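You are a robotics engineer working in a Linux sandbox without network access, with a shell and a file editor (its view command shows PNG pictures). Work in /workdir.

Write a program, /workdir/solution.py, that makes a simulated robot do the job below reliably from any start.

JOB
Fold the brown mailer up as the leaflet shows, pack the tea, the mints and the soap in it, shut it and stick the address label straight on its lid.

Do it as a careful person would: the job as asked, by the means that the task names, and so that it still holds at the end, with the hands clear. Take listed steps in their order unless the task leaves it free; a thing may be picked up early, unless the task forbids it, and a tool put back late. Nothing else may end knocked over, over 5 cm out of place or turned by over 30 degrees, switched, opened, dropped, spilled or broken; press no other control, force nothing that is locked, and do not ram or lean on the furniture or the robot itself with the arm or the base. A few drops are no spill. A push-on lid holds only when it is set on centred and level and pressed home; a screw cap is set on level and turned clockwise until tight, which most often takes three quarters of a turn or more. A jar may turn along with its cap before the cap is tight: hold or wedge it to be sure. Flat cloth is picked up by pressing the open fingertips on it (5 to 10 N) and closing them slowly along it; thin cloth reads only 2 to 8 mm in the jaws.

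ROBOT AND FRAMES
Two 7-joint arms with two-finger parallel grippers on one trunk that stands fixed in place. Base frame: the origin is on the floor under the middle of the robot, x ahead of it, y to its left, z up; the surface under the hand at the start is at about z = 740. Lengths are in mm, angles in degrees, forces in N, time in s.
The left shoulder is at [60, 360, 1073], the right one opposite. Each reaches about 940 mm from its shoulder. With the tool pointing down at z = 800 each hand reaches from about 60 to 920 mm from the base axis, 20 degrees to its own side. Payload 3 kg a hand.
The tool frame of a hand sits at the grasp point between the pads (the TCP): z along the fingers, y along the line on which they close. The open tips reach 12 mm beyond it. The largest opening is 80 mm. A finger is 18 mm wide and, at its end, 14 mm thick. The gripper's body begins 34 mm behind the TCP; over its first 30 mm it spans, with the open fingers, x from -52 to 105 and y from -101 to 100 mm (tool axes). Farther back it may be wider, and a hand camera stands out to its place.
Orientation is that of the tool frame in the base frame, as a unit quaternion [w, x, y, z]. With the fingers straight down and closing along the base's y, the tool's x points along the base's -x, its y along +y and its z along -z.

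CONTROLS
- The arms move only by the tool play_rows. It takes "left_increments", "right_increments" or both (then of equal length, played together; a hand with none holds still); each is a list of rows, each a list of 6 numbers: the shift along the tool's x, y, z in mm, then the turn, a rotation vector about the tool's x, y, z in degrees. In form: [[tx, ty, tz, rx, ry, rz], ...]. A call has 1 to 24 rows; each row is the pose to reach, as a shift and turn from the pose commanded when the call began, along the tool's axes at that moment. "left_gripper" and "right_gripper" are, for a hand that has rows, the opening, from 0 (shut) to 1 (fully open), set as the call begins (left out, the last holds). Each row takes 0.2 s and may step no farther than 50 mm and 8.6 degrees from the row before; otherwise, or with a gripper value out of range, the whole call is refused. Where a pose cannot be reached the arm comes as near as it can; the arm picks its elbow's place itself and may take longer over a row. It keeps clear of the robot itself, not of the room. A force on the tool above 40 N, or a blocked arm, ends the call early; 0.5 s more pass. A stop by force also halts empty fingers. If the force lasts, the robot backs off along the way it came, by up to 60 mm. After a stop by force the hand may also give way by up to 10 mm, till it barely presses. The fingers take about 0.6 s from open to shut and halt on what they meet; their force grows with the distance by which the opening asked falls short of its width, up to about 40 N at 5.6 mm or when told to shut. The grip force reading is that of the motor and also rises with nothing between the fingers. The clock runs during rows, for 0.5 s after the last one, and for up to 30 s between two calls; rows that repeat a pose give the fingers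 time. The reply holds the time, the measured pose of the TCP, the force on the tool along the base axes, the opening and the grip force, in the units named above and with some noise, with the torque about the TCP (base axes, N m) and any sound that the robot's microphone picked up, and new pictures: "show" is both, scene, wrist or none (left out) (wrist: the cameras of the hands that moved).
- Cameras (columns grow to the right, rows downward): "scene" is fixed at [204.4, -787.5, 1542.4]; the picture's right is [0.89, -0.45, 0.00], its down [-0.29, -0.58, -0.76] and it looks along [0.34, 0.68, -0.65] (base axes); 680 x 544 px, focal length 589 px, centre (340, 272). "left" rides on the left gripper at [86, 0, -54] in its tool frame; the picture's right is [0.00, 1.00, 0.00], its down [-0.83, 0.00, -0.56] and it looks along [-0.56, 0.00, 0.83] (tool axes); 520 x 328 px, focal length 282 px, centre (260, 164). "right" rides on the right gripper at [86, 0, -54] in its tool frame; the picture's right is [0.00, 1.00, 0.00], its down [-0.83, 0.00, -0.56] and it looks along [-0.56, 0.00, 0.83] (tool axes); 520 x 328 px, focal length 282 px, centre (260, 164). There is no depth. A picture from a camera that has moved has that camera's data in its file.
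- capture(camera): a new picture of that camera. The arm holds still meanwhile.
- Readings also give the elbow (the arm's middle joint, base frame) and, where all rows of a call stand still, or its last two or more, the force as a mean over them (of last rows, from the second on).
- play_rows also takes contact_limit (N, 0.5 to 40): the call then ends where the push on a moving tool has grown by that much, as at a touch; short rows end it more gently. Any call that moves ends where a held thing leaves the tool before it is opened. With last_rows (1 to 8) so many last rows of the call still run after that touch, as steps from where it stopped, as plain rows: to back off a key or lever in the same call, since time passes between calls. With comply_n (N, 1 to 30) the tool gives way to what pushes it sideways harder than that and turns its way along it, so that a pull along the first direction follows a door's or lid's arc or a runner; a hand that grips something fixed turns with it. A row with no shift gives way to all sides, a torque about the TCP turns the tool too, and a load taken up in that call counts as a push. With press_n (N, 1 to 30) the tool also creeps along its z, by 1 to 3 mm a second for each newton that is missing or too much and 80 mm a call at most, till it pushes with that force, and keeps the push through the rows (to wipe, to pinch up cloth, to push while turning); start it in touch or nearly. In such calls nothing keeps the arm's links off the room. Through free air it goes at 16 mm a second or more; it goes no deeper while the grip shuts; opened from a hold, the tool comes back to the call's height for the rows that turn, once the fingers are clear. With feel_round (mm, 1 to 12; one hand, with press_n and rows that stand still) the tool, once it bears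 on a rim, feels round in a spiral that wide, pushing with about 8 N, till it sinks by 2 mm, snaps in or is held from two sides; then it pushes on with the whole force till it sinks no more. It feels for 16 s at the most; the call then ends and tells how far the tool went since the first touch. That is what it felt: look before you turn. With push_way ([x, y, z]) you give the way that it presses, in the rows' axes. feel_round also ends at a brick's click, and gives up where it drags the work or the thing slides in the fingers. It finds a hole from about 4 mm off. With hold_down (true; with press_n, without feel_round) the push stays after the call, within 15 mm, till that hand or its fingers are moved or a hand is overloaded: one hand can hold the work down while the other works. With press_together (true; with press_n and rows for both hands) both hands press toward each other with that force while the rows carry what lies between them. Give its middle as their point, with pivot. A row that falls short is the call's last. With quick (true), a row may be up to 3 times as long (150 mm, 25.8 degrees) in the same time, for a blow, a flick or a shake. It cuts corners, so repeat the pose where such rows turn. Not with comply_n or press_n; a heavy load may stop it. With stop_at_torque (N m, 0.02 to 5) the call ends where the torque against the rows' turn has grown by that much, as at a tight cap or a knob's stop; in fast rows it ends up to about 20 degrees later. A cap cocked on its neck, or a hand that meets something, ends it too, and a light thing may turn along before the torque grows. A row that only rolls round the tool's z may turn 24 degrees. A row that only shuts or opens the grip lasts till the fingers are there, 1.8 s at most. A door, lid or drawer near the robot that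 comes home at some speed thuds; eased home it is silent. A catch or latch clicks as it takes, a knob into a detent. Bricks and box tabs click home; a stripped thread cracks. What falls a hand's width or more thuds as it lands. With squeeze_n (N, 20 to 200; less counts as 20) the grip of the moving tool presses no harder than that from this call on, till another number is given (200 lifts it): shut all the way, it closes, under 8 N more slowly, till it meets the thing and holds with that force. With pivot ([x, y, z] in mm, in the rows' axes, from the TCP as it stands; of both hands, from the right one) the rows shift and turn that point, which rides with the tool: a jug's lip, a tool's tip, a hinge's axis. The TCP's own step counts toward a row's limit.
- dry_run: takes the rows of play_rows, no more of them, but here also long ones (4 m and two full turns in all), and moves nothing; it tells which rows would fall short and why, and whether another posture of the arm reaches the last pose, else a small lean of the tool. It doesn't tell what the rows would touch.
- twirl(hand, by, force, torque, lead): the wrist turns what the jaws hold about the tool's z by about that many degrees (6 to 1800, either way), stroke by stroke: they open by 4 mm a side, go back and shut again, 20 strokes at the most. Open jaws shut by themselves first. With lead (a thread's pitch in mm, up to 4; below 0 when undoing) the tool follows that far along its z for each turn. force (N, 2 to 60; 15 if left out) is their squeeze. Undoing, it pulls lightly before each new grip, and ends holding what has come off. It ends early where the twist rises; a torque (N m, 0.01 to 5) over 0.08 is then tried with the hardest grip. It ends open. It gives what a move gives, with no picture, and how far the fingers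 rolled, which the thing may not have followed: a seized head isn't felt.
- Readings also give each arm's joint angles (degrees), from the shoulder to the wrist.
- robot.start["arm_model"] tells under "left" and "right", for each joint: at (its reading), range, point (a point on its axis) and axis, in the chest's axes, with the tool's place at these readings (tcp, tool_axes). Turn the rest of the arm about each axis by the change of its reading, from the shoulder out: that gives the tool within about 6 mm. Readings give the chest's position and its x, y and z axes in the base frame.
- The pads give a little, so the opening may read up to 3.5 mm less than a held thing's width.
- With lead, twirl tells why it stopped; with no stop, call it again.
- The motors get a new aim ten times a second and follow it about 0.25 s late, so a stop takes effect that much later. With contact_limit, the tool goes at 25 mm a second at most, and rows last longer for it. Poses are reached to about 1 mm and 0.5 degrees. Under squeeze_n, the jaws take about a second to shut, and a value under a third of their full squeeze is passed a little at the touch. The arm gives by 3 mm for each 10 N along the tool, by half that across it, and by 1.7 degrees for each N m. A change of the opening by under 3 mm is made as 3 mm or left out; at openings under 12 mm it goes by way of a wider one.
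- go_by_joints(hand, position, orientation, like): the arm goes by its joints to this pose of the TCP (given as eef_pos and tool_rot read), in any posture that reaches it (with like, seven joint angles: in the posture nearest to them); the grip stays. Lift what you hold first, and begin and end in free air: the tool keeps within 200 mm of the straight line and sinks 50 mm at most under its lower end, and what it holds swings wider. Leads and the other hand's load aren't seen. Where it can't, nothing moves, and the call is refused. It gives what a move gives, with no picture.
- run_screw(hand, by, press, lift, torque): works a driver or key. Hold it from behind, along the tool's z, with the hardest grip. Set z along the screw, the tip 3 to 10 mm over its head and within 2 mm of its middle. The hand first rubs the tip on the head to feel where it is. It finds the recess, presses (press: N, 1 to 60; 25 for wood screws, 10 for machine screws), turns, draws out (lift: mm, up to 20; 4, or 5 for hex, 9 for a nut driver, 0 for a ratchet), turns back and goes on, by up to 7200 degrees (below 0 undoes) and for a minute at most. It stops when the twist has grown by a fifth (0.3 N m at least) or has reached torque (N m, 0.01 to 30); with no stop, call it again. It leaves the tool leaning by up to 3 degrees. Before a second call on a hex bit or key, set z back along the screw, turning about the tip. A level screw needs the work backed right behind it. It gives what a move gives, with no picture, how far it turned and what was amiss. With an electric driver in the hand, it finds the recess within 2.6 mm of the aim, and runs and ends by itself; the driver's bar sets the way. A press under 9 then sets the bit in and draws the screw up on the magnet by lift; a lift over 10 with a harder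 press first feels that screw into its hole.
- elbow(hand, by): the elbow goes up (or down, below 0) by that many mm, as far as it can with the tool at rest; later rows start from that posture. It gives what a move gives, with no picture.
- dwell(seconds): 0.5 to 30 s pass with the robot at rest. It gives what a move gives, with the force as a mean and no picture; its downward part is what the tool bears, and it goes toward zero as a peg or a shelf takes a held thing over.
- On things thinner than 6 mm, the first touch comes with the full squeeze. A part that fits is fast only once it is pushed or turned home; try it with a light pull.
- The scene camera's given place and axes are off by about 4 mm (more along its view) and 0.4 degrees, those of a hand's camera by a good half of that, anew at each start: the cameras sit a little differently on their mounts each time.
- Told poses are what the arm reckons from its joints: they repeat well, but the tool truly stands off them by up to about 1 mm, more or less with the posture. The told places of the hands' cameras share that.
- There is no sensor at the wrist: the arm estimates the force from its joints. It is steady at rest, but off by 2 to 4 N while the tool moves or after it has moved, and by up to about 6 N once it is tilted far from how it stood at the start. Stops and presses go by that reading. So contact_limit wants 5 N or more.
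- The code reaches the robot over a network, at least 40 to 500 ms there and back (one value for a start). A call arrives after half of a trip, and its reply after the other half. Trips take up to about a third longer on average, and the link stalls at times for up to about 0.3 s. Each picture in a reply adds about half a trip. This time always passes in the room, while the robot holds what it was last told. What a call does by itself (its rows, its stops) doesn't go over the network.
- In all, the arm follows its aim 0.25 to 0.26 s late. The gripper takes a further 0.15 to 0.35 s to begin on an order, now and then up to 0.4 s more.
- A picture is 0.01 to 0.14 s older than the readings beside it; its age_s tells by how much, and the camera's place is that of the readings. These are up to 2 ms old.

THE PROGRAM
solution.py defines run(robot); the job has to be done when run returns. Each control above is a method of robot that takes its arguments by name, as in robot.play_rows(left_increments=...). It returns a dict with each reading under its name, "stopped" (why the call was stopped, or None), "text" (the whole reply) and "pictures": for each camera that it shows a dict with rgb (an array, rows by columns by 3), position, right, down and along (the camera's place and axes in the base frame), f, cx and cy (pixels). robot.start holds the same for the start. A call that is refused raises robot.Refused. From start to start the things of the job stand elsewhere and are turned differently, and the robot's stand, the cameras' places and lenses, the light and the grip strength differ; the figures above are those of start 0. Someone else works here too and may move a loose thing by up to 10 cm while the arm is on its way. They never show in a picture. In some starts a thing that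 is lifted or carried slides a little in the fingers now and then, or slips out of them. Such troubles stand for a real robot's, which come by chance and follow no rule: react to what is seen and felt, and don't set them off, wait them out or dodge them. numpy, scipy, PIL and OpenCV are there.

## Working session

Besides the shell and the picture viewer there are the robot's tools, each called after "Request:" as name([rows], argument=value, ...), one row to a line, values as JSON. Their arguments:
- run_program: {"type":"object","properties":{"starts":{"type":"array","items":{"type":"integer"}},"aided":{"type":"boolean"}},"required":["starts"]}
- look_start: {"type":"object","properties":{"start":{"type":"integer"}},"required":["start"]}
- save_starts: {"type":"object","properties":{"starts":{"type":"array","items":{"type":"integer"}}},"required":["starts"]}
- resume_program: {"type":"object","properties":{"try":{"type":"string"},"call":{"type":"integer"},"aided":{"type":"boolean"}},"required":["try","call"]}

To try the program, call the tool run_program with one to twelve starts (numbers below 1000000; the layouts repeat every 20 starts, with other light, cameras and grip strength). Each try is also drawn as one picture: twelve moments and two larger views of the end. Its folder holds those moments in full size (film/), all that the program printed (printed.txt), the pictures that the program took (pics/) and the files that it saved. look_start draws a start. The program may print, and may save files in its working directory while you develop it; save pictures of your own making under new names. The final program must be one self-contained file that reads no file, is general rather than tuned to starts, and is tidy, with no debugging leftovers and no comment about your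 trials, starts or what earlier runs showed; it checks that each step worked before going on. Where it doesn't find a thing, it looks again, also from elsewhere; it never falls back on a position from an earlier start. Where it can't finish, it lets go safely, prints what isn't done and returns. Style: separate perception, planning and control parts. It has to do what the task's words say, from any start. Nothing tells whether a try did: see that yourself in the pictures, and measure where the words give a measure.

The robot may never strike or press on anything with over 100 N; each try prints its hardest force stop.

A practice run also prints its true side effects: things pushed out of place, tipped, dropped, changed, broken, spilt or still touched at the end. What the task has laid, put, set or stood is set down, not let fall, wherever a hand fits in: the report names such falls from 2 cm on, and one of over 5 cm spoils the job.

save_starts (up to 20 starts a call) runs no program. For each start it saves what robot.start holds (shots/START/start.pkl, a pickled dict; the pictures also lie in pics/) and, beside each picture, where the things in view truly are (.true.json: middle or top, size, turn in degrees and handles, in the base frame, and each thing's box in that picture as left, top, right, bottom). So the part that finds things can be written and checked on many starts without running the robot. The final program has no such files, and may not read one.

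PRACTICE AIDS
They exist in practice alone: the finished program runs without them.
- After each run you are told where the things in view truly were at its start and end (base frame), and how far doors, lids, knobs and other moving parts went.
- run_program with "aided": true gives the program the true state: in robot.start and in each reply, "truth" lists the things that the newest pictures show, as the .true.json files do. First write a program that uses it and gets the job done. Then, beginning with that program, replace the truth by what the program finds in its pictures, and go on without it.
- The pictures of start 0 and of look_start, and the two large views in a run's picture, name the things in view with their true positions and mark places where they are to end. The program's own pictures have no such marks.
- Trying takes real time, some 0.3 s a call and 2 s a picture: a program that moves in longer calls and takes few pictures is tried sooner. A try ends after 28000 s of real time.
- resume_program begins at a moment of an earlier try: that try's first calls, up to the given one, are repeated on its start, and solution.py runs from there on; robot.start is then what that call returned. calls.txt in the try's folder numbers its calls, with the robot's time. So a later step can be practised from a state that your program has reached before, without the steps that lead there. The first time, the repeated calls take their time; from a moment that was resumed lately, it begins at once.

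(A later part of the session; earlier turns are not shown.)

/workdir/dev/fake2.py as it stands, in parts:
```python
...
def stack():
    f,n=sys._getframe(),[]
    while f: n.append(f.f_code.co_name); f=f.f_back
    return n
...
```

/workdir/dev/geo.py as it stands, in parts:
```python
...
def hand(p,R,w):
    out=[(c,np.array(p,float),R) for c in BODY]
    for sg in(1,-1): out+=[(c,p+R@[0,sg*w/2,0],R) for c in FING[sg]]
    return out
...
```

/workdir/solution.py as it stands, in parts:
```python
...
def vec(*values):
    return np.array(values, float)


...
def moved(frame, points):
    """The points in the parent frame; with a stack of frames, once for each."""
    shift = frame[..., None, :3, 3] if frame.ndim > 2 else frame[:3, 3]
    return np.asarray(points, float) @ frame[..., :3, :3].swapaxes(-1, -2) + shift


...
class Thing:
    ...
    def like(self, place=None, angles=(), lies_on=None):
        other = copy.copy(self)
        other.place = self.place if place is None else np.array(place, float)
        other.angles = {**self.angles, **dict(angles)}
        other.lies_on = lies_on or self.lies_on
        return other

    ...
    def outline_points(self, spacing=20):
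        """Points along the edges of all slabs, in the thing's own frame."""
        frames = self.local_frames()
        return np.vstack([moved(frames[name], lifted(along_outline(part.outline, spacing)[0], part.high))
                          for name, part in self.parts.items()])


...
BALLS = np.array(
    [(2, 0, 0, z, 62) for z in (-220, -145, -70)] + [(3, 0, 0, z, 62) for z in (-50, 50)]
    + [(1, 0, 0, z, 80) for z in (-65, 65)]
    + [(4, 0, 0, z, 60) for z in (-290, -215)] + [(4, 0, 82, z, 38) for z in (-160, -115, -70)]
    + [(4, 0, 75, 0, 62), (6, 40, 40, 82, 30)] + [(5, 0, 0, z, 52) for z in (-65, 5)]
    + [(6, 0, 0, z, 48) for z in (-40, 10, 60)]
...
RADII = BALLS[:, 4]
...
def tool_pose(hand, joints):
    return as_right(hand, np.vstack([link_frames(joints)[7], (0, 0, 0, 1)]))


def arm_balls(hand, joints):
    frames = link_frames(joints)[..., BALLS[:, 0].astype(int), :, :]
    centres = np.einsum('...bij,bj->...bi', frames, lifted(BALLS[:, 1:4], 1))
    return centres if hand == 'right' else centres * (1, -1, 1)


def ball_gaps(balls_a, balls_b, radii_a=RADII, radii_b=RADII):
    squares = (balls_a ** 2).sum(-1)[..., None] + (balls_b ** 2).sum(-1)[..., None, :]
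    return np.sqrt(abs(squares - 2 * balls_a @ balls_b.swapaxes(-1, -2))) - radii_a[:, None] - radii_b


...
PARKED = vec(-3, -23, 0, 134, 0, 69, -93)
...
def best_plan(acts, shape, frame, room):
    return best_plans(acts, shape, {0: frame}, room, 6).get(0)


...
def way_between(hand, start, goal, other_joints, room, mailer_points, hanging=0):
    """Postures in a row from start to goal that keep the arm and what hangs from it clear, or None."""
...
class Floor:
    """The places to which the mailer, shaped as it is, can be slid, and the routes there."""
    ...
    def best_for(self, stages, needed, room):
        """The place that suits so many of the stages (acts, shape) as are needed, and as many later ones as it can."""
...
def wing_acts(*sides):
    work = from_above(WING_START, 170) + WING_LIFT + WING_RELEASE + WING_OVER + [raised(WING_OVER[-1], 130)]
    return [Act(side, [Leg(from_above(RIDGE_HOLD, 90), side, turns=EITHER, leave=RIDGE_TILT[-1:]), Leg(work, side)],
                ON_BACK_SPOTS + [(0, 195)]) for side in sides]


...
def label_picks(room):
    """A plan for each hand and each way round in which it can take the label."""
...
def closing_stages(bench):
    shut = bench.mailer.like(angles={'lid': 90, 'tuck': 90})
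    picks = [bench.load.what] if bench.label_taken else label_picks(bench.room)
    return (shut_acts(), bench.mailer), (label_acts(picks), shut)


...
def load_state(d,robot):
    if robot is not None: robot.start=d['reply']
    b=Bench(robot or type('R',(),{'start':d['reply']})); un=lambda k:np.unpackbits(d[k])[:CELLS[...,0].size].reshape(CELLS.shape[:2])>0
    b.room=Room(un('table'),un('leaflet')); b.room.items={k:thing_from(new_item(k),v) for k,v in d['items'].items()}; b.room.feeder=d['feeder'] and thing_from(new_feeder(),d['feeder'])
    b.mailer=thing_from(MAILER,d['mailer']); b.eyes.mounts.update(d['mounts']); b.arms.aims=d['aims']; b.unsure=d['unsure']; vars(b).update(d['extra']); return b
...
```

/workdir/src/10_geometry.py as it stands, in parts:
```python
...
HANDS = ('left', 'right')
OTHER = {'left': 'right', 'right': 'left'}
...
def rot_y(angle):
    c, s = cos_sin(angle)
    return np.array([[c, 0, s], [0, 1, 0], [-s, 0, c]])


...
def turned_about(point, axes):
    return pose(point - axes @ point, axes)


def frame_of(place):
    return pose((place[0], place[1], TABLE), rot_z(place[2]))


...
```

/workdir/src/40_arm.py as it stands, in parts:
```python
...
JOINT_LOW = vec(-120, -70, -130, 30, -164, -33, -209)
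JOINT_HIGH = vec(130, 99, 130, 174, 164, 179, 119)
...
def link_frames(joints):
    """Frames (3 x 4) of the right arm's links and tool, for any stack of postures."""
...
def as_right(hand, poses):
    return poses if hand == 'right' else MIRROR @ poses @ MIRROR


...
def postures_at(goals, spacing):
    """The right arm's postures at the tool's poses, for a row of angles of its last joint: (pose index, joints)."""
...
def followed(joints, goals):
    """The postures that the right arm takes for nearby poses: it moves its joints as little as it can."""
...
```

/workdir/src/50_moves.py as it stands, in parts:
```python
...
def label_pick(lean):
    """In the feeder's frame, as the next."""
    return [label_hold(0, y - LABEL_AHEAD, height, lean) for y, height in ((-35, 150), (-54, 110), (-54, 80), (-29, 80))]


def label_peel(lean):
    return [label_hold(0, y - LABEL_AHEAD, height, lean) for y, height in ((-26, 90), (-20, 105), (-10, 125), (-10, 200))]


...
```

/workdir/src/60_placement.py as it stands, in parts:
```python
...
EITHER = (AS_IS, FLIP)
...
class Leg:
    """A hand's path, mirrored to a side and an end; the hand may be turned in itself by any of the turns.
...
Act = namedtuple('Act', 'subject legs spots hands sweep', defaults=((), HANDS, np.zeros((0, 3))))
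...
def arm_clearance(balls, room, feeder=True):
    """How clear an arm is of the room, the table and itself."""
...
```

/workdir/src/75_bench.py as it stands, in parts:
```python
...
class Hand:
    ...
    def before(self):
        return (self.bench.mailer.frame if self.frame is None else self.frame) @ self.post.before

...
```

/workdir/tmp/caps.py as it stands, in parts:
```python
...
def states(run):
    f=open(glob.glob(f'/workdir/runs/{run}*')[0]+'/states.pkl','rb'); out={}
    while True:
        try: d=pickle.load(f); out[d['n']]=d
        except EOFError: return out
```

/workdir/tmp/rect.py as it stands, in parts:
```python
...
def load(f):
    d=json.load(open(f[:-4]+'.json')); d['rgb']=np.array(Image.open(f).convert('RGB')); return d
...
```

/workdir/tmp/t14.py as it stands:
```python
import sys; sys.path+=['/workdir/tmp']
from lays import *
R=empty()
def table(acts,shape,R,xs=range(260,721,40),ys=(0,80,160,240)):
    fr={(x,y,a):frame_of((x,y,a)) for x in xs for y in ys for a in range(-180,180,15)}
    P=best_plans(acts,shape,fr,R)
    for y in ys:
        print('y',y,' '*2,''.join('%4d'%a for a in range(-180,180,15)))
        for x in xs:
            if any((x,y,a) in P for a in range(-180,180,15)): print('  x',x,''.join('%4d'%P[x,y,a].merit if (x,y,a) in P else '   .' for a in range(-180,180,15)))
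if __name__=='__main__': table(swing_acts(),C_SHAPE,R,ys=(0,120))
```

```bash
cd /workdir && ls runs/073_start30; cat tmp/why.py | head -30; cat > tmp/st.py <<'E'
import sys,pickle,glob,os
os.chdir('/workdir/tmp'); sys.path.insert(0,'/workdir')
from solution import *
import solution as S
def state(run,n):
    f=open(glob.glob(f'/workdir/runs/{run}*')[0]+'/states.pkl','rb')
    while (d:=pickle.load(f))['n']!=n: pass
    return load_state(d,None)
print=builtins.print
E
cat > tmp/t26.py <<'E'
from st import *
b=state('073_start30',306); m=b.mailer.like((282.2,39.4,-89.6))
p=best_plan(wing_acts(-1,1),m,m.frame,b.room); print(p.merit,p.act.subject,[(x.hand,x.joints) for x in p.posts], tool_pose('left',p.posts[1].joints)[:3,3])
pts=moved(m.frame,m.outline_points(30))
w=way_between('left',PARKED,p.posts[1].joints,vec(-30, 31, 79, 144, -78, 45, -70),b.room,pts); print(w)
for q in [vec(-36, 12, 48, 135, -43, 53, -115),vec(-42, 32, 71, 140, -53, 76, -100)]+w:
    g=ball_gaps(arm_balls('left',q),pts,RADII,0); print(q,tool_pose('left',q)[:3,3],g.min(),BALLS[g.min(1).argmin()], ball_gaps(arm_balls('left',q),arm_balls('right',vec(-30, 31, 79, 144, -78, 45, -70))).min())
b=state('073_start28',467); print(b.mailer.place,b.room.feeder.place)
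P=label_picks(b.room); print([(p.act.subject,p.posts[0].hand,p.posts[0].after[0,0],p.merit) for p in P])
st=closing_stages(b)[1]; p=best_plan(*st,b.mailer.frame,b.room); print(p and p.merit)
print(Floor(b.mailer,b.room).best_for([st],1,b.room))
b=state('073_start28',363);P=label_picks(b.room); print(b.room.feeder.place,[(p.act.subject,p.posts[0].hand,p.posts[0].after[0,0],p.merit) for p in P])
E
cd tmp && python t26.py
```

```text
calls.txt
caps.pkl
film.png
log.txt
moves.txt
printed.txt
solution.py
states.pkl
from t14 import *
def why(leg,hand,place,R,n=3):
    for after in leg.afters:
        path=as_right(hand,frame_of(place)@leg.before@leg.path@after); idx,j=postures_at(path[:1],6); T=[j]
        for k in range(len(path)): T.append(followed(T[-1],np.repeat(path[k:k+1],len(j),0)))
        T=np.stack(T[1:],1); d=np.abs(np.diff(T,axis=1,prepend=T[:,:1]))
        M=np.concatenate([T-JOINT_LOW,JOINT_HIGH-T,40-1.2*d],2); c=arm_clearance(arm_balls(hand,T),R)/2
        M=np.concatenate([M,c[...,None]],2); m=M.min((1,2)); names=[f'q{i}{w}' for w in('lo','hi','jump') for i in range(1,8)]+['clear']
        print(place,hand,len(path))
        for i in np.argsort(-m)[:n]:
            mm=M[i].min(0); o=np.argsort(mm)[:3]
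            print('   ',T[i,0].round(),T[i,-3].round(),[(names[a],int(mm[a]),int(M[i,:,a].argmin())) for a in o])
if __name__=='__main__':
    np.set_printoptions(suppress=True,linewidth=200)
    R,M=world(2); a=swing_acts()[1]
    for p in((240,0,-60),(240,-80,-60),(220,80,-70),(260,-80,-55),(300,-80,-50)): why(a.legs[1],'right',p,R,2)
    for p in((260,80,-65),(300,0,-65),(300,-80,-45),(260,0,-55)): why(a.legs[3],'right',p,R,2)
15.306296935684472 -1 [('right', array([-49.3,  34.1, 104.5, 144. , -66.7,  55.1, -80. ])), ('left', array([ -78.6,   65.7,   91.8,  145.4,  -60.5,   49.1, -122. ]))] [476.3 169.3 946.9]
[array([ -38.5,   12.8,   50.7,  134.9,  -43.5,   53.2, -115.2]), array([ -78.6,   65.7,   91.8,  145.4,  -60.5,   49.1, -122. ])]
[ -36.   12.   48.  135.  -43.   53. -115.] [534.7 316.3 901.7] 162.00409520848265 [  7.   0. -80. -58.  27.] 134.56064360433646
[ -42.   32.   71.  140.  -53.   76. -100.] [408.  231.2 849.3] -8.099538569988539 [  7.   0. -80. -58.  27.] 38.60370536692025
[ -38.5   12.8   50.7  134.9  -43.5   53.2 -115.2] [534.3 313.6 900.3] 159.50286043170064 [  7.   0. -80. -58.  27.] 134.60472508092997
[ -78.6   65.7   91.8  145.4  -60.5   49.1 -122. ] [476.3 169.3 946.9] 98.9034785918484 [ 7.  0. 12.  1. 13.] 105.3631507151133
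[ 538.7   67.2 -158.8] [ 397.7 -290.6  -54.1]
[]
None
None
[ 397.7 -290.7  -54.2] []
```

```bash
cd /workdir && grep -n "^32[56]\b" runs/073_start30/calls.txt | cut -c1-400; cat > tmp/t27.py <<'E'
from st import *
b=state('073_start30',306); m=b.mailer.like((282.2,39.4,-89.6))
a=vec(-36, 12, 48, 135, -43, 53, -115); g=vec(-78.6,65.7,91.8,145.4,-60.5,49.1,-122); o=vec(-30, 31, 79, 144, -78, 45, -70); s=vec(-42, 32, 71, 140, -53, 76, -100)
pts=moved(m.frame,m.outline_points(30))
for a0 in (a,PARKED):
  for t in np.linspace(0,1,6):
    q=a0+t*(g-a0); B=arm_balls('left',q); print(tool_pose('left',q)[:3,3],'%.0f %.0f %.0f'%(ball_gaps(B,pts,RADII,0).min(),ball_gaps(B,arm_balls('right',o)).min(),arm_clearance(B,b.room)),link_frames(q)[3,:,3])
P=postures_at(as_right('left',tool_pose('left',g))[None],10)[1]
for q in P:
    c=(q-a)@(s-a)/np.linalg.norm(q-a)/np.linalg.norm(s-a)
    if c>0.3: print(q,'%.2f'%c)
E
cd tmp && python t27.py
```

```text
325:325 717.2 s go_by_joints
326:326 719.1 s go_by_joints
[534.7 316.3 901.7] 162 135 125 [ 192.9 -380.8 1370.6]
[501.6 289.1 848.8] 100 116 136 [ 225.2 -425.7 1347. ]
[474.7 251.1 827.5] 65 109 152 [ 242.  -476.9 1317.7]
[461.  211.  838.8] 50 97 144 [ 242.4 -530.1 1283.9]
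[462.7 180.2 880.3] 51 84 132 [ 227.1 -580.7 1246.2]
[476.2 169.5 946.7] 99 106 119 [ 197.5 -625.  1205.4]
[ 487.9  382.4 1128.5] 308 242 164 [  12.5 -357.5 1396.1]
[486.3 392.9 983.7] 259 230 125 [ 114.7 -350.5 1394.8]
[452.2 370.5 862.2] 160 161 113 [ 198.2 -391.6 1367.2]
[419.9 300.8 799.5] 60 119 112 [ 243.3 -464.4 1322.3]
[426.6 212.4 825.5] 27 89 145 [ 242.6 -548.8 1267.1]
[476.2 169.5 946.7] 99 106 119 [ 197.5 -625.  1205.4]
[ -80.    47.6   92.4  147.8  -41.7   36.1 -134. ] 0.41
[ -78.9   61.8   91.7  145.8  -57.1   46.  -124. ] 0.62
[ -76.7   92.5   94.5  143.5  -77.9   71.7 -114. ] 0.80
```

```bash
cd /workdir && cat >> tmp/st.py <<'E'
def why(leg,hand,place,R,n=2):
    for after in leg.afters:
        path=as_right(hand,frame_of(place)@leg.before@leg.path@after); idx,j=postures_at(path[:1],6); T=[j]
        if not len(j): print(hand,'no posture'); continue
        for k in range(len(path)): T.append(followed(T[-1],np.repeat(path[k:k+1],len(j),0)))
        T=np.stack(T[1:],1); d=np.abs(np.diff(T,axis=1,prepend=T[:,:1]))
        M=np.concatenate([T-JOINT_LOW,JOINT_HIGH-T,40-1.2*d],2); B=arm_balls(hand,T); c=arm_clearance(B,R,not leg.at_feeder)/2
        o=ball_gaps(B,arm_balls(OTHER[hand],PARKED)).min((-1,-2))/2
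        M=np.concatenate([M,c[...,None],o[...,None]],2); m=M.min((1,2)); names=[f'q{i}{w}' for w in('lo','hi','jump') for i in range(1,8)]+['clear','other']
        for i in np.argsort(-m)[:n]:
            mm=M[i].min(0); o=np.argsort(mm)[:3]
            print('   ',hand[0],T[i,0].round(),[(names[a],int(mm[a]),int(M[i,:,a].argmin())) for a in o])
E
cat > tmp/t28.py <<'E'
from st import *
b=state('073_start28',18); print(b.room.feeder.place)
for lean in (20,27,35,55):
    print(lean)
    for h in HANDS: why(Leg(label_pick(lean)+label_peel(lean),turns=EITHER,at_feeder=True),h,b.room.feeder.place,b.room,1)
import json
for s in range(20):
    f=glob.glob(f'/workdir/shots/{s}/pics/*scene.true.json')
    if f:
        T=json.load(open(f[0])); T=T['things'] if isinstance(T,dict) else T
        print(s,[(t['centre'][:2],t.get('yaw')) for t in T if 'feeder' in t['name'] or 'dispenser' in t['name']],end=' ')
E
cd tmp && python t28.py; ls ../shots | head -30 | tr '\n' ' '; grep -l "plan 27" ../runs/*/log.txt
```

```text
[ 397.7 -290.   -54.3]
20
    l [ 45.  66.  54.  60. -66.  88.  40.] [('other', -5, 1), ('clear', 0, 1), ('q4lo', 26, 2)]
    l [  45.   66.   54.   60.  -66.   88. -140.] [('other', -5, 1), ('clear', 0, 1), ('q4lo', 26, 2)]
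    r [-114.   29.  126.  163.  135.  -21.  -74.] [('clear', -3, 2), ('q6lo', -2, 6), ('q1lo', 3, 1)]
    r [ 66. -29. -54. 163. 135. -21. 106.] [('clear', -3, 2), ('q6lo', -2, 6), ('q7hi', -1, 4)]
27
    l [ 50.  68.  54.  55. -71.  94.  40.] [('other', -14, 1), ('clear', -12, 1), ('q4lo', 19, 2)]
    l [  50.   68.   54.   55.  -71.   94. -140.] [('other', -14, 1), ('clear', -12, 1), ('q4lo', 19, 2)]
    r [ 58. -34. -48. 170. 122. -16. -62.] [('clear', -12, 1), ('q4hi', 0, 1), ('q6lo', 5, 6)]
    r [ 58. -34. -48. 170. 122. -16. 118.] [('q7hi', -14, 4), ('clear', -12, 1), ('q4hi', 0, 1)]
35
    l [ 69.  62.  17.  50. -46.  89.  34.] [('clear', -29, 1), ('other', -21, 0), ('q4lo', 10, 2)]
    l [  69.   62.   17.   50.  -46.   89. -146.] [('clear', -29, 1), ('other', -21, 0), ('q4lo', 10, 2)]
    r [ 45. -36. -41. 174. 124.  -6. -68.] [('clear', -27, 1), ('q4hi', -2, 1), ('q6lo', 6, 6)]
    r [ 45. -36. -41. 174. 124.  -6. 112.] [('clear', -27, 1), ('q7hi', -9, 6), ('q4hi', -2, 1)]
55
left no posture
left no posture
    r [  42.  -59. -123.  174. -141.    1.  112.] [('clear', -46, 0), ('q3lo', -10, 2), ('q4hi', -3, 6)]
    r [  42.  -59. -123.  174. -141.    1.  -68.] [('clear', -46, 0), ('q3lo', -10, 2), ('q4hi', -3, 6)]
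0 [] 1 [([688.0, -226.0], -85.0)] 2 [([468.0, -401.0], -99.0)] 3 [] 4 [([502.0, -305.0], -110.0)] 5 [([596.0, -343.0], -93.0)] 6 [([644.0, -131.0], -84.0)] 7 [([569.0, -445.0], -109.0)] 8 [] 9 [([573.0, -411.0], -125.0)] 10 [] 11 [] 12 [([536.0, -369.0], -124.0)] 13 [([573.0, -361.0], -101.0)] 14 [([614.0, -374.0], -80.0)] 15 [] 16 [] 17 [] 18 [([692.0, -259.0], -81.0)] 19 [([540.0, -411.0], -92.0)] 0 1 10 11 12 13 14 15 16 17 18 19 2 3 4 5 6 7 8 9 
```

```bash
cd /workdir && cat > tmp/t29.py <<'E'
import json,glob
for s in range(20):
    r={}
    for f in glob.glob(f'/workdir/shots/{s}/pics/*.true.json'):
        T=json.load(open(f)); T=T['things'] if isinstance(T,dict) else T
        r.update({t['name'][:9]:(t['centre'][:2],t.get('yaw')) for t in T if 'feeder' in t['name'] or 'label' in t['name']})
    print(s,r)
E
python tmp/t29.py; grep -n "def world" -A16 tmp/t14.py dev/fake2.py | head -50; ls runs | tr '\n' ' ' | tail -c 900; ls shots/8/pics
```

```text
0 {'address l': ([738.0, -449.0], -69.0)}
1 {'address l': ([648.0, -230.0], -85.0), 'label fee': ([688.0, -226.0], -85.0)}
2 {'address l': ([428.0, -394.0], -99.0), 'label fee': ([468.0, -401.0], -99.0)}
3 {'address l': ([615.0, -275.0], -91.0)}
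4 {'address l': ([464.0, -291.0], -110.0), 'label fee': ([502.0, -305.0], -110.0)}
5 {'address l': ([556.0, -341.0], -93.0), 'label fee': ([596.0, -343.0], -93.0)}
6 {'address l': ([603.0, -135.0], -84.0), 'label fee': ([644.0, -131.0], -84.0)}
7 {'address l': ([530.0, -432.0], -109.0), 'label fee': ([569.0, -445.0], -109.0)}
8 {}
9 {'address l': ([539.0, -387.0], -125.0), 'label fee': ([573.0, -411.0], -125.0)}
10 {'address l': ([453.0, -325.0], -69.0)}
11 {'address l': ([492.0, -289.0], -120.0)}
12 {'address l': ([503.0, -346.0], -124.0), 'label fee': ([536.0, -369.0], -124.0)}
13 {'address l': ([533.0, -353.0], -101.0), 'label fee': ([573.0, -361.0], -101.0)}
14 {'address l': ([574.0, -381.0], -80.0), 'label fee': ([614.0, -374.0], -80.0)}
15 {'address l': ([482.0, -384.0], -110.0)}
16 {'address l': ([687.0, -439.0], -110.0)}
17 {'address l': ([467.0, -412.0], -104.0)}
18 {'address l': ([652.0, -265.0], -81.0), 'label fee': ([692.0, -259.0], -81.0)}
19 {'address l': ([499.0, -409.0], -92.0), 'label fee': ([540.0, -411.0], -92.0)}
 012_start11 013_start13 014_start13 015_start9 016_start9 017_start9 018_start9 019_start9 020_start9 021_start9 022_start9 023_start9 024_start9 025_start9 026_start9 027_start9 028_start9 029_start9 030_start9 031_start9 032_start9 033_start9 034_start9 035_start9 036_start9 037_start9 038_start9 039_start9 040_start9 041_start9 042_start9 043_start9 044_start9 045_start9 046_start9 047_start9 048_start9 049_start9 050_start9 051_start9 052_start9 053_start9 054_start9 055_start9 056_start9 057_start9 058_start9 059_start9 060_start9 061_start9 062_start9 063_start2 063_start8 064_start9 065_start9 066_start0 066_start1 066_start3 066_start7 067_start1 068_start1 069_start0 070_start2 071_start2 072_start22 072_start23 072_start27 072_start28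 072_start30 072_start34 072_start37 072_start39 073_start22 073_start23 073_start27 073_start28 073_start30 073_start34 073_start37 073_start39 000_left.json
000_left.png
000_left.true.json
000_right.json
000_right.png
000_right.true.json
000_scene.json
000_scene.png
000_scene.true.json
```

View /workdir/runs/073_start28/film.png

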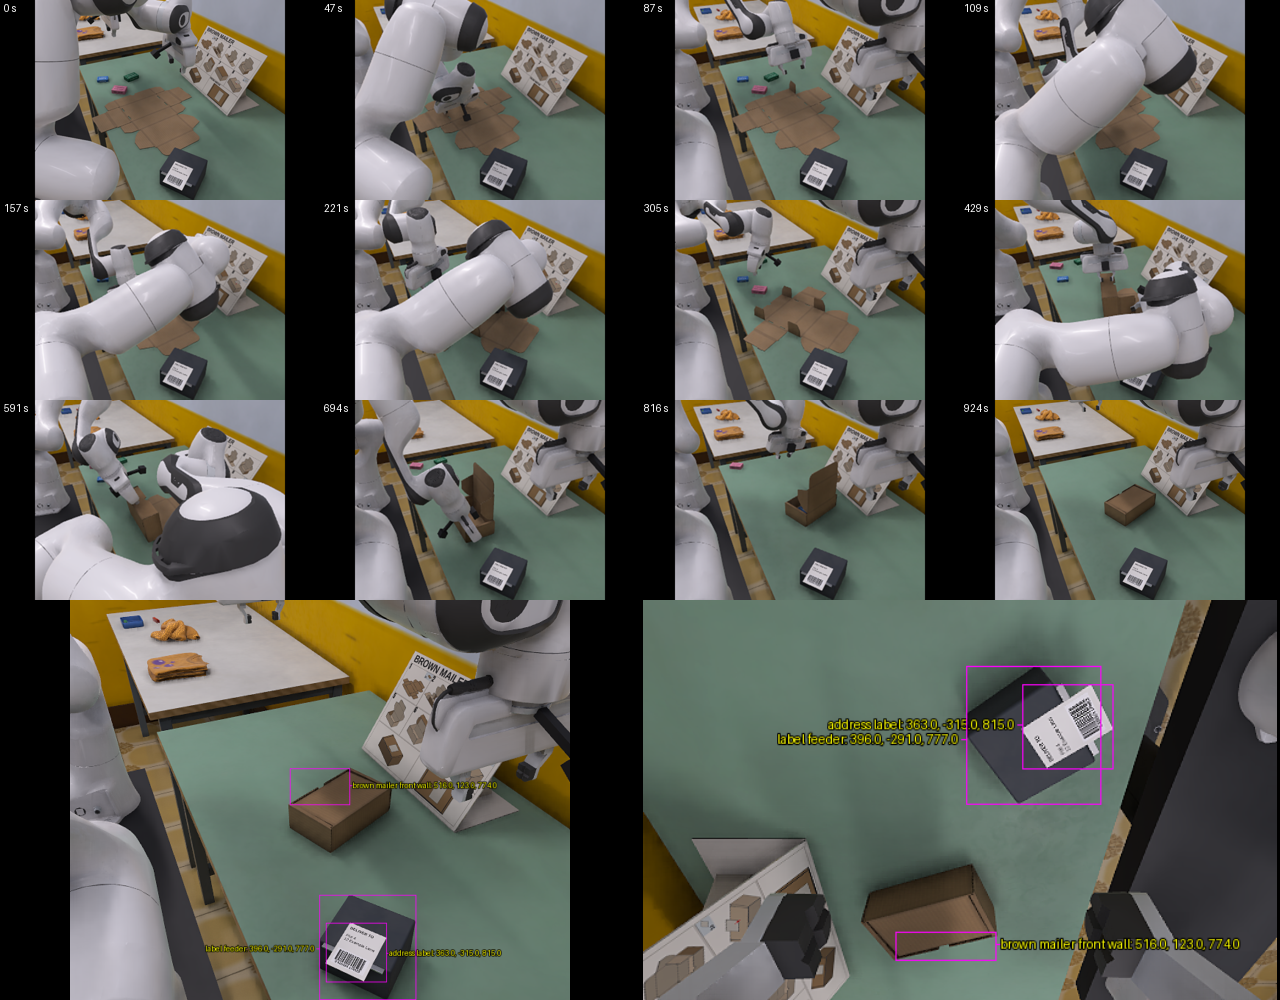

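```bash
cd /workdir && cat > tmp/t28.py <<'E'
from st import *
b=state('073_start28',467); R=b.room
for nm,pl in (('8',(397.7,-290,-54.3)),('2',(468,-401,-99)),('10',(492,-310,-69)),('17',(507,-422,-104)),('x',(400,-380,-90))):
  R.feeder=R.feeder.like(pl); print(nm)
  for sw in (0,-30,30):
    out=[]
    for lean in (27,35,45,55):
      for h in HANDS:
        for i,fl in enumerate(EITHER):
          p=best_plan([Act(lean,[Leg(label_pick(lean)+label_peel(lean),turns=(fl@turned_about(vec(0,0,5),rot_y(sw)),),at_feeder=True)],hands=(h,))],None,R.feeder.frame,R)
          if p: out.append(f'{lean}{h[0]}{i}:{p.merit:.0f}')
    print('  ',sw,*out)
E
cd tmp && python t28.py
```

```text
8
   0
   -30
   30 27r0:5 35r0:3
2
   0 27l0:7 27l1:15 35l0:14 35l1:14
   -30 27l0:19 27r0:4 27r1:9 35l0:23 35r0:10 35r1:12 45l0:25 45r0:14 45r1:6 55l0:25 55r0:11
   30 27l1:24 27r0:9 27r1:4 35l1:25 35r0:12 35r1:10 45l1:25 45r0:6 45r1:13 55l1:25 55r1:9
10
   0 27r0:8 27r1:3 35l0:12 35l1:14 35r0:12 35r1:9 45r0:6 45r1:6
   -30 27l0:25 27r0:15 27r1:11 35l0:25 35r0:10 35r1:7 45l0:17 45r1:6 55l0:4
   30 27l1:25 27r0:11 27r1:15 35l1:25 35r0:9 35r1:10 45l1:17 45r0:8 55l1:4 55r0:7
17
   0 27r0:9 27r1:9 35l0:4 35l1:11 35r0:9 35r1:9 45l0:12 45l1:18 55l0:7 55l1:7
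   -30 27l0:12 27r0:8 27r1:11 35l0:14 35r0:8 35r1:14 45l0:18 45r0:15 45r1:13 55l0:25 55r0:19 55r1:10
   30 27l1:13 27r0:11 27r1:8 35l1:16 35r0:17 35r1:8 45l1:25 45r0:13 45r1:15 55l1:25 55r0:10 55r1:15
x
   0
   -30 27l0:10 27r1:3 35l0:4
   30 27l1:10 27r0:3 35l1:4
```

```bash
cd /workdir && cat > tmp/t28.py <<'E'
from st import *
b=state('073_start28',467); R=b.room
for sw in (30,-45,45,-60,60):
    out=[]
    for lean in (27,35,45,55):
      for h in HANDS:
        for i,fl in enumerate(EITHER):
          p=best_plan([Act(lean,[Leg(label_pick(lean)+label_peel(lean),turns=(turned_about(vec(0,0,5),rot_y(sw))@fl,),at_feeder=True)],hands=(h,))],None,R.feeder.frame,R)
          if p: out.append(f'{lean}{h[0]}{i}:{p.merit:.0f}')
    print('  ',sw,*out)
for sw,lean in ((30,35),(-30,35),(45,35),(-45,35)):
  print(sw,lean)
  for h in HANDS: why(Leg(label_pick(lean)+label_peel(lean),turns=[turned_about(vec(0,0,5),rot_y(sw))@f for f in EITHER],at_feeder=True),h,b.room.feeder.place,b.room,1)
E
cd tmp && python t28.py
```

```text
   30 27r0:5 35r0:3
   -45
   45 27r0:16 27r1:8 35r0:15 35r1:7 45r0:13 45r1:6 55r0:14 55r1:5
   -60 27l0:10 27l1:10 35l0:6 35l1:6 45l0:3 45l1:3
   60 27r0:25 27r1:15 35r0:25 35r1:13 45r0:25 45r1:11 55r0:18 55r1:9
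30 35
left no posture
left no posture
    r [-81. -45.  67. 170.  79.  90. -32.] [('q4hi', 3, 1), ('q1lo', 18, 2), ('clear', 19, 5)]
    r [   6.  -23.  -26.  174.   49.   47. -194.] [('q7lo', -8, 2), ('q4hi', 0, 0), ('clear', 18, 2)]
-30 35
    l [  33.   64.   64.   88. -106.   81.   58.] [('clear', -21, 2), ('other', -18, 1), ('q2hi', 28, 2)]
    l [  33.   64.   64.   88. -106.   81. -122.] [('clear', -21, 2), ('other', -18, 1), ('q2hi', 28, 2)]
right no posture
right no posture
45 35
left no posture
left no posture
    r [ 74.  70. -94. 158.  79. 128. -44.] [('q4hi', 15, 1), ('q3lo', 26, 6), ('q2hi', 28, 2)]
    r [  45.  -28.  -75.  166.   25.   53. -182.] [('q4hi', 7, 0), ('q7lo', 13, 2), ('q3jump', 15, 5)]
-45 35
    l [  20.   81.   79.  100. -137.   86.   58.] [('other', -15, 0), ('clear', -7, 2), ('q2hi', 13, 2)]
    l [  20.   81.   79.  100. -137.   86. -122.] [('other', -15, 0), ('clear', -7, 2), ('q2hi', 13, 2)]
    r [-33. -59. 118. 173. 148.   2.  10.] [('clear', -53, 0), ('q3hi', -8, 2), ('q5hi', 0, 2)]
    r [ -33.  -59.  118.  173.  148.    2. -170.] [('clear', -53, 0), ('q3hi', -8, 2), ('q5hi', 0, 2)]
```

```bash
cd /workdir && ./pm 073_start23 53 62 150;  ./pm 073_start23 79 86 150; grep -h -A1 "slide #" runs/06[4-9]*/log.txt runs/07*/log.txt | grep -v "^--" | awk '/slide/{s=$0; next} /look/{print s " |" $0}' | sed -E 's/ +/ /g; s/err.*//; s/merit [0-9]+//' | awk -F'#' '{split($2,a," "); if (a[1]<60) print}' | cut -c1-130
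```

```text
53 go_b l n0 p=[411.2,20.5,857.8] F=[0.4,-0.8,-1.0] w=50.4 g=0.1 | 
54 l n3 p=[416.1,67.4,782.8] F=[0.1,-0.2,0.6] w=79.5 g=0.1 | 
56 l n2 p=[415.6,66.8,764.1] F=[0.0,-0.9,0.7] w=79.5 g=0.0 | 
57 l n5 p=[415.9,67.1,758.3] F=[-1.7,1.2,6.2] w=79.5 g=0.1 | 
58 l n24 p=[444.5,129.9,758.4] F=[-0.1,-5.2,9.3] w=79.2 g=0.1 | mailer@347,103,742,-87
59 l n17 p=[501.3,99.8,758.4] F=[-4.4,0.7,9.1] w=79.5 g=0.0 | mailer@395,66,742,-79
60 l n5 p=[542.0,77.0,855.0] F=[0.6,-1.2,0.2] w=79.5 g=0.1 | 
61 go_b l n0 p=[533.9,248.4,927.9] F=[0.6,-1.1,0.7] w=79.5 g=0.1 | 
62 go_b l n0 p=[487.9,382.6,1128.4] F=[0.8,-1.9,-1.7] w=79.5 g=0.0 | 

79 l n3 p=[496.7,93.3,782.2] F=[0.3,-2.0,0.2] w=79.5 g=0.0 | 
81 l n2 p=[497.1,92.4,763.3] F=[-0.6,-0.5,-0.4] w=79.5 g=0.1 | 
82 l n5 p=[497.1,92.6,758.4] F=[-1.5,0.6,7.0] w=79.5 g=0.1 | 
83 l n24 p=[492.2,93.8,758.3] F=[-3.6,-0.6,9.1] w=79.5 g=0.6 | mailer@422,45,741,-58
84 l n2 p=[501.1,96.6,758.3] F=[-5.4,-2.7,11.7] w=78.9 g=0.0 | mailer@426,45,742,-58
85 l n5 p=[541.9,74.5,854.6] F=[0.0,-2.0,-0.1] w=79.5 g=0.1 | 
86 go_b l n0 p=[487.9,381.7,1128.2] F=[0.6,-1.0,-0.4] w=79.5 g=0.0 | 

 slide #48 left  [327.4 76.2 -96.5] -> [420. 60. -40.] | #61 look [381.3 86.2 -77.4] base 
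 slide #43 right  [358.9 -54.1 -97.5] -> [ 440. -0. -150.] | #57 look [ 440.6 -0.1 -150. ] base 
 slide #45 right  [359. -54.2 -97.6] -> [ 440. 0. -150.] | #59 look [ 439.3 -1.4 -150.3] base 
 slide #51 left  [326.7 74. -96.4] -> [460. 20. -30.] | #64 look [394.5 66.3 -79. ] base 
```

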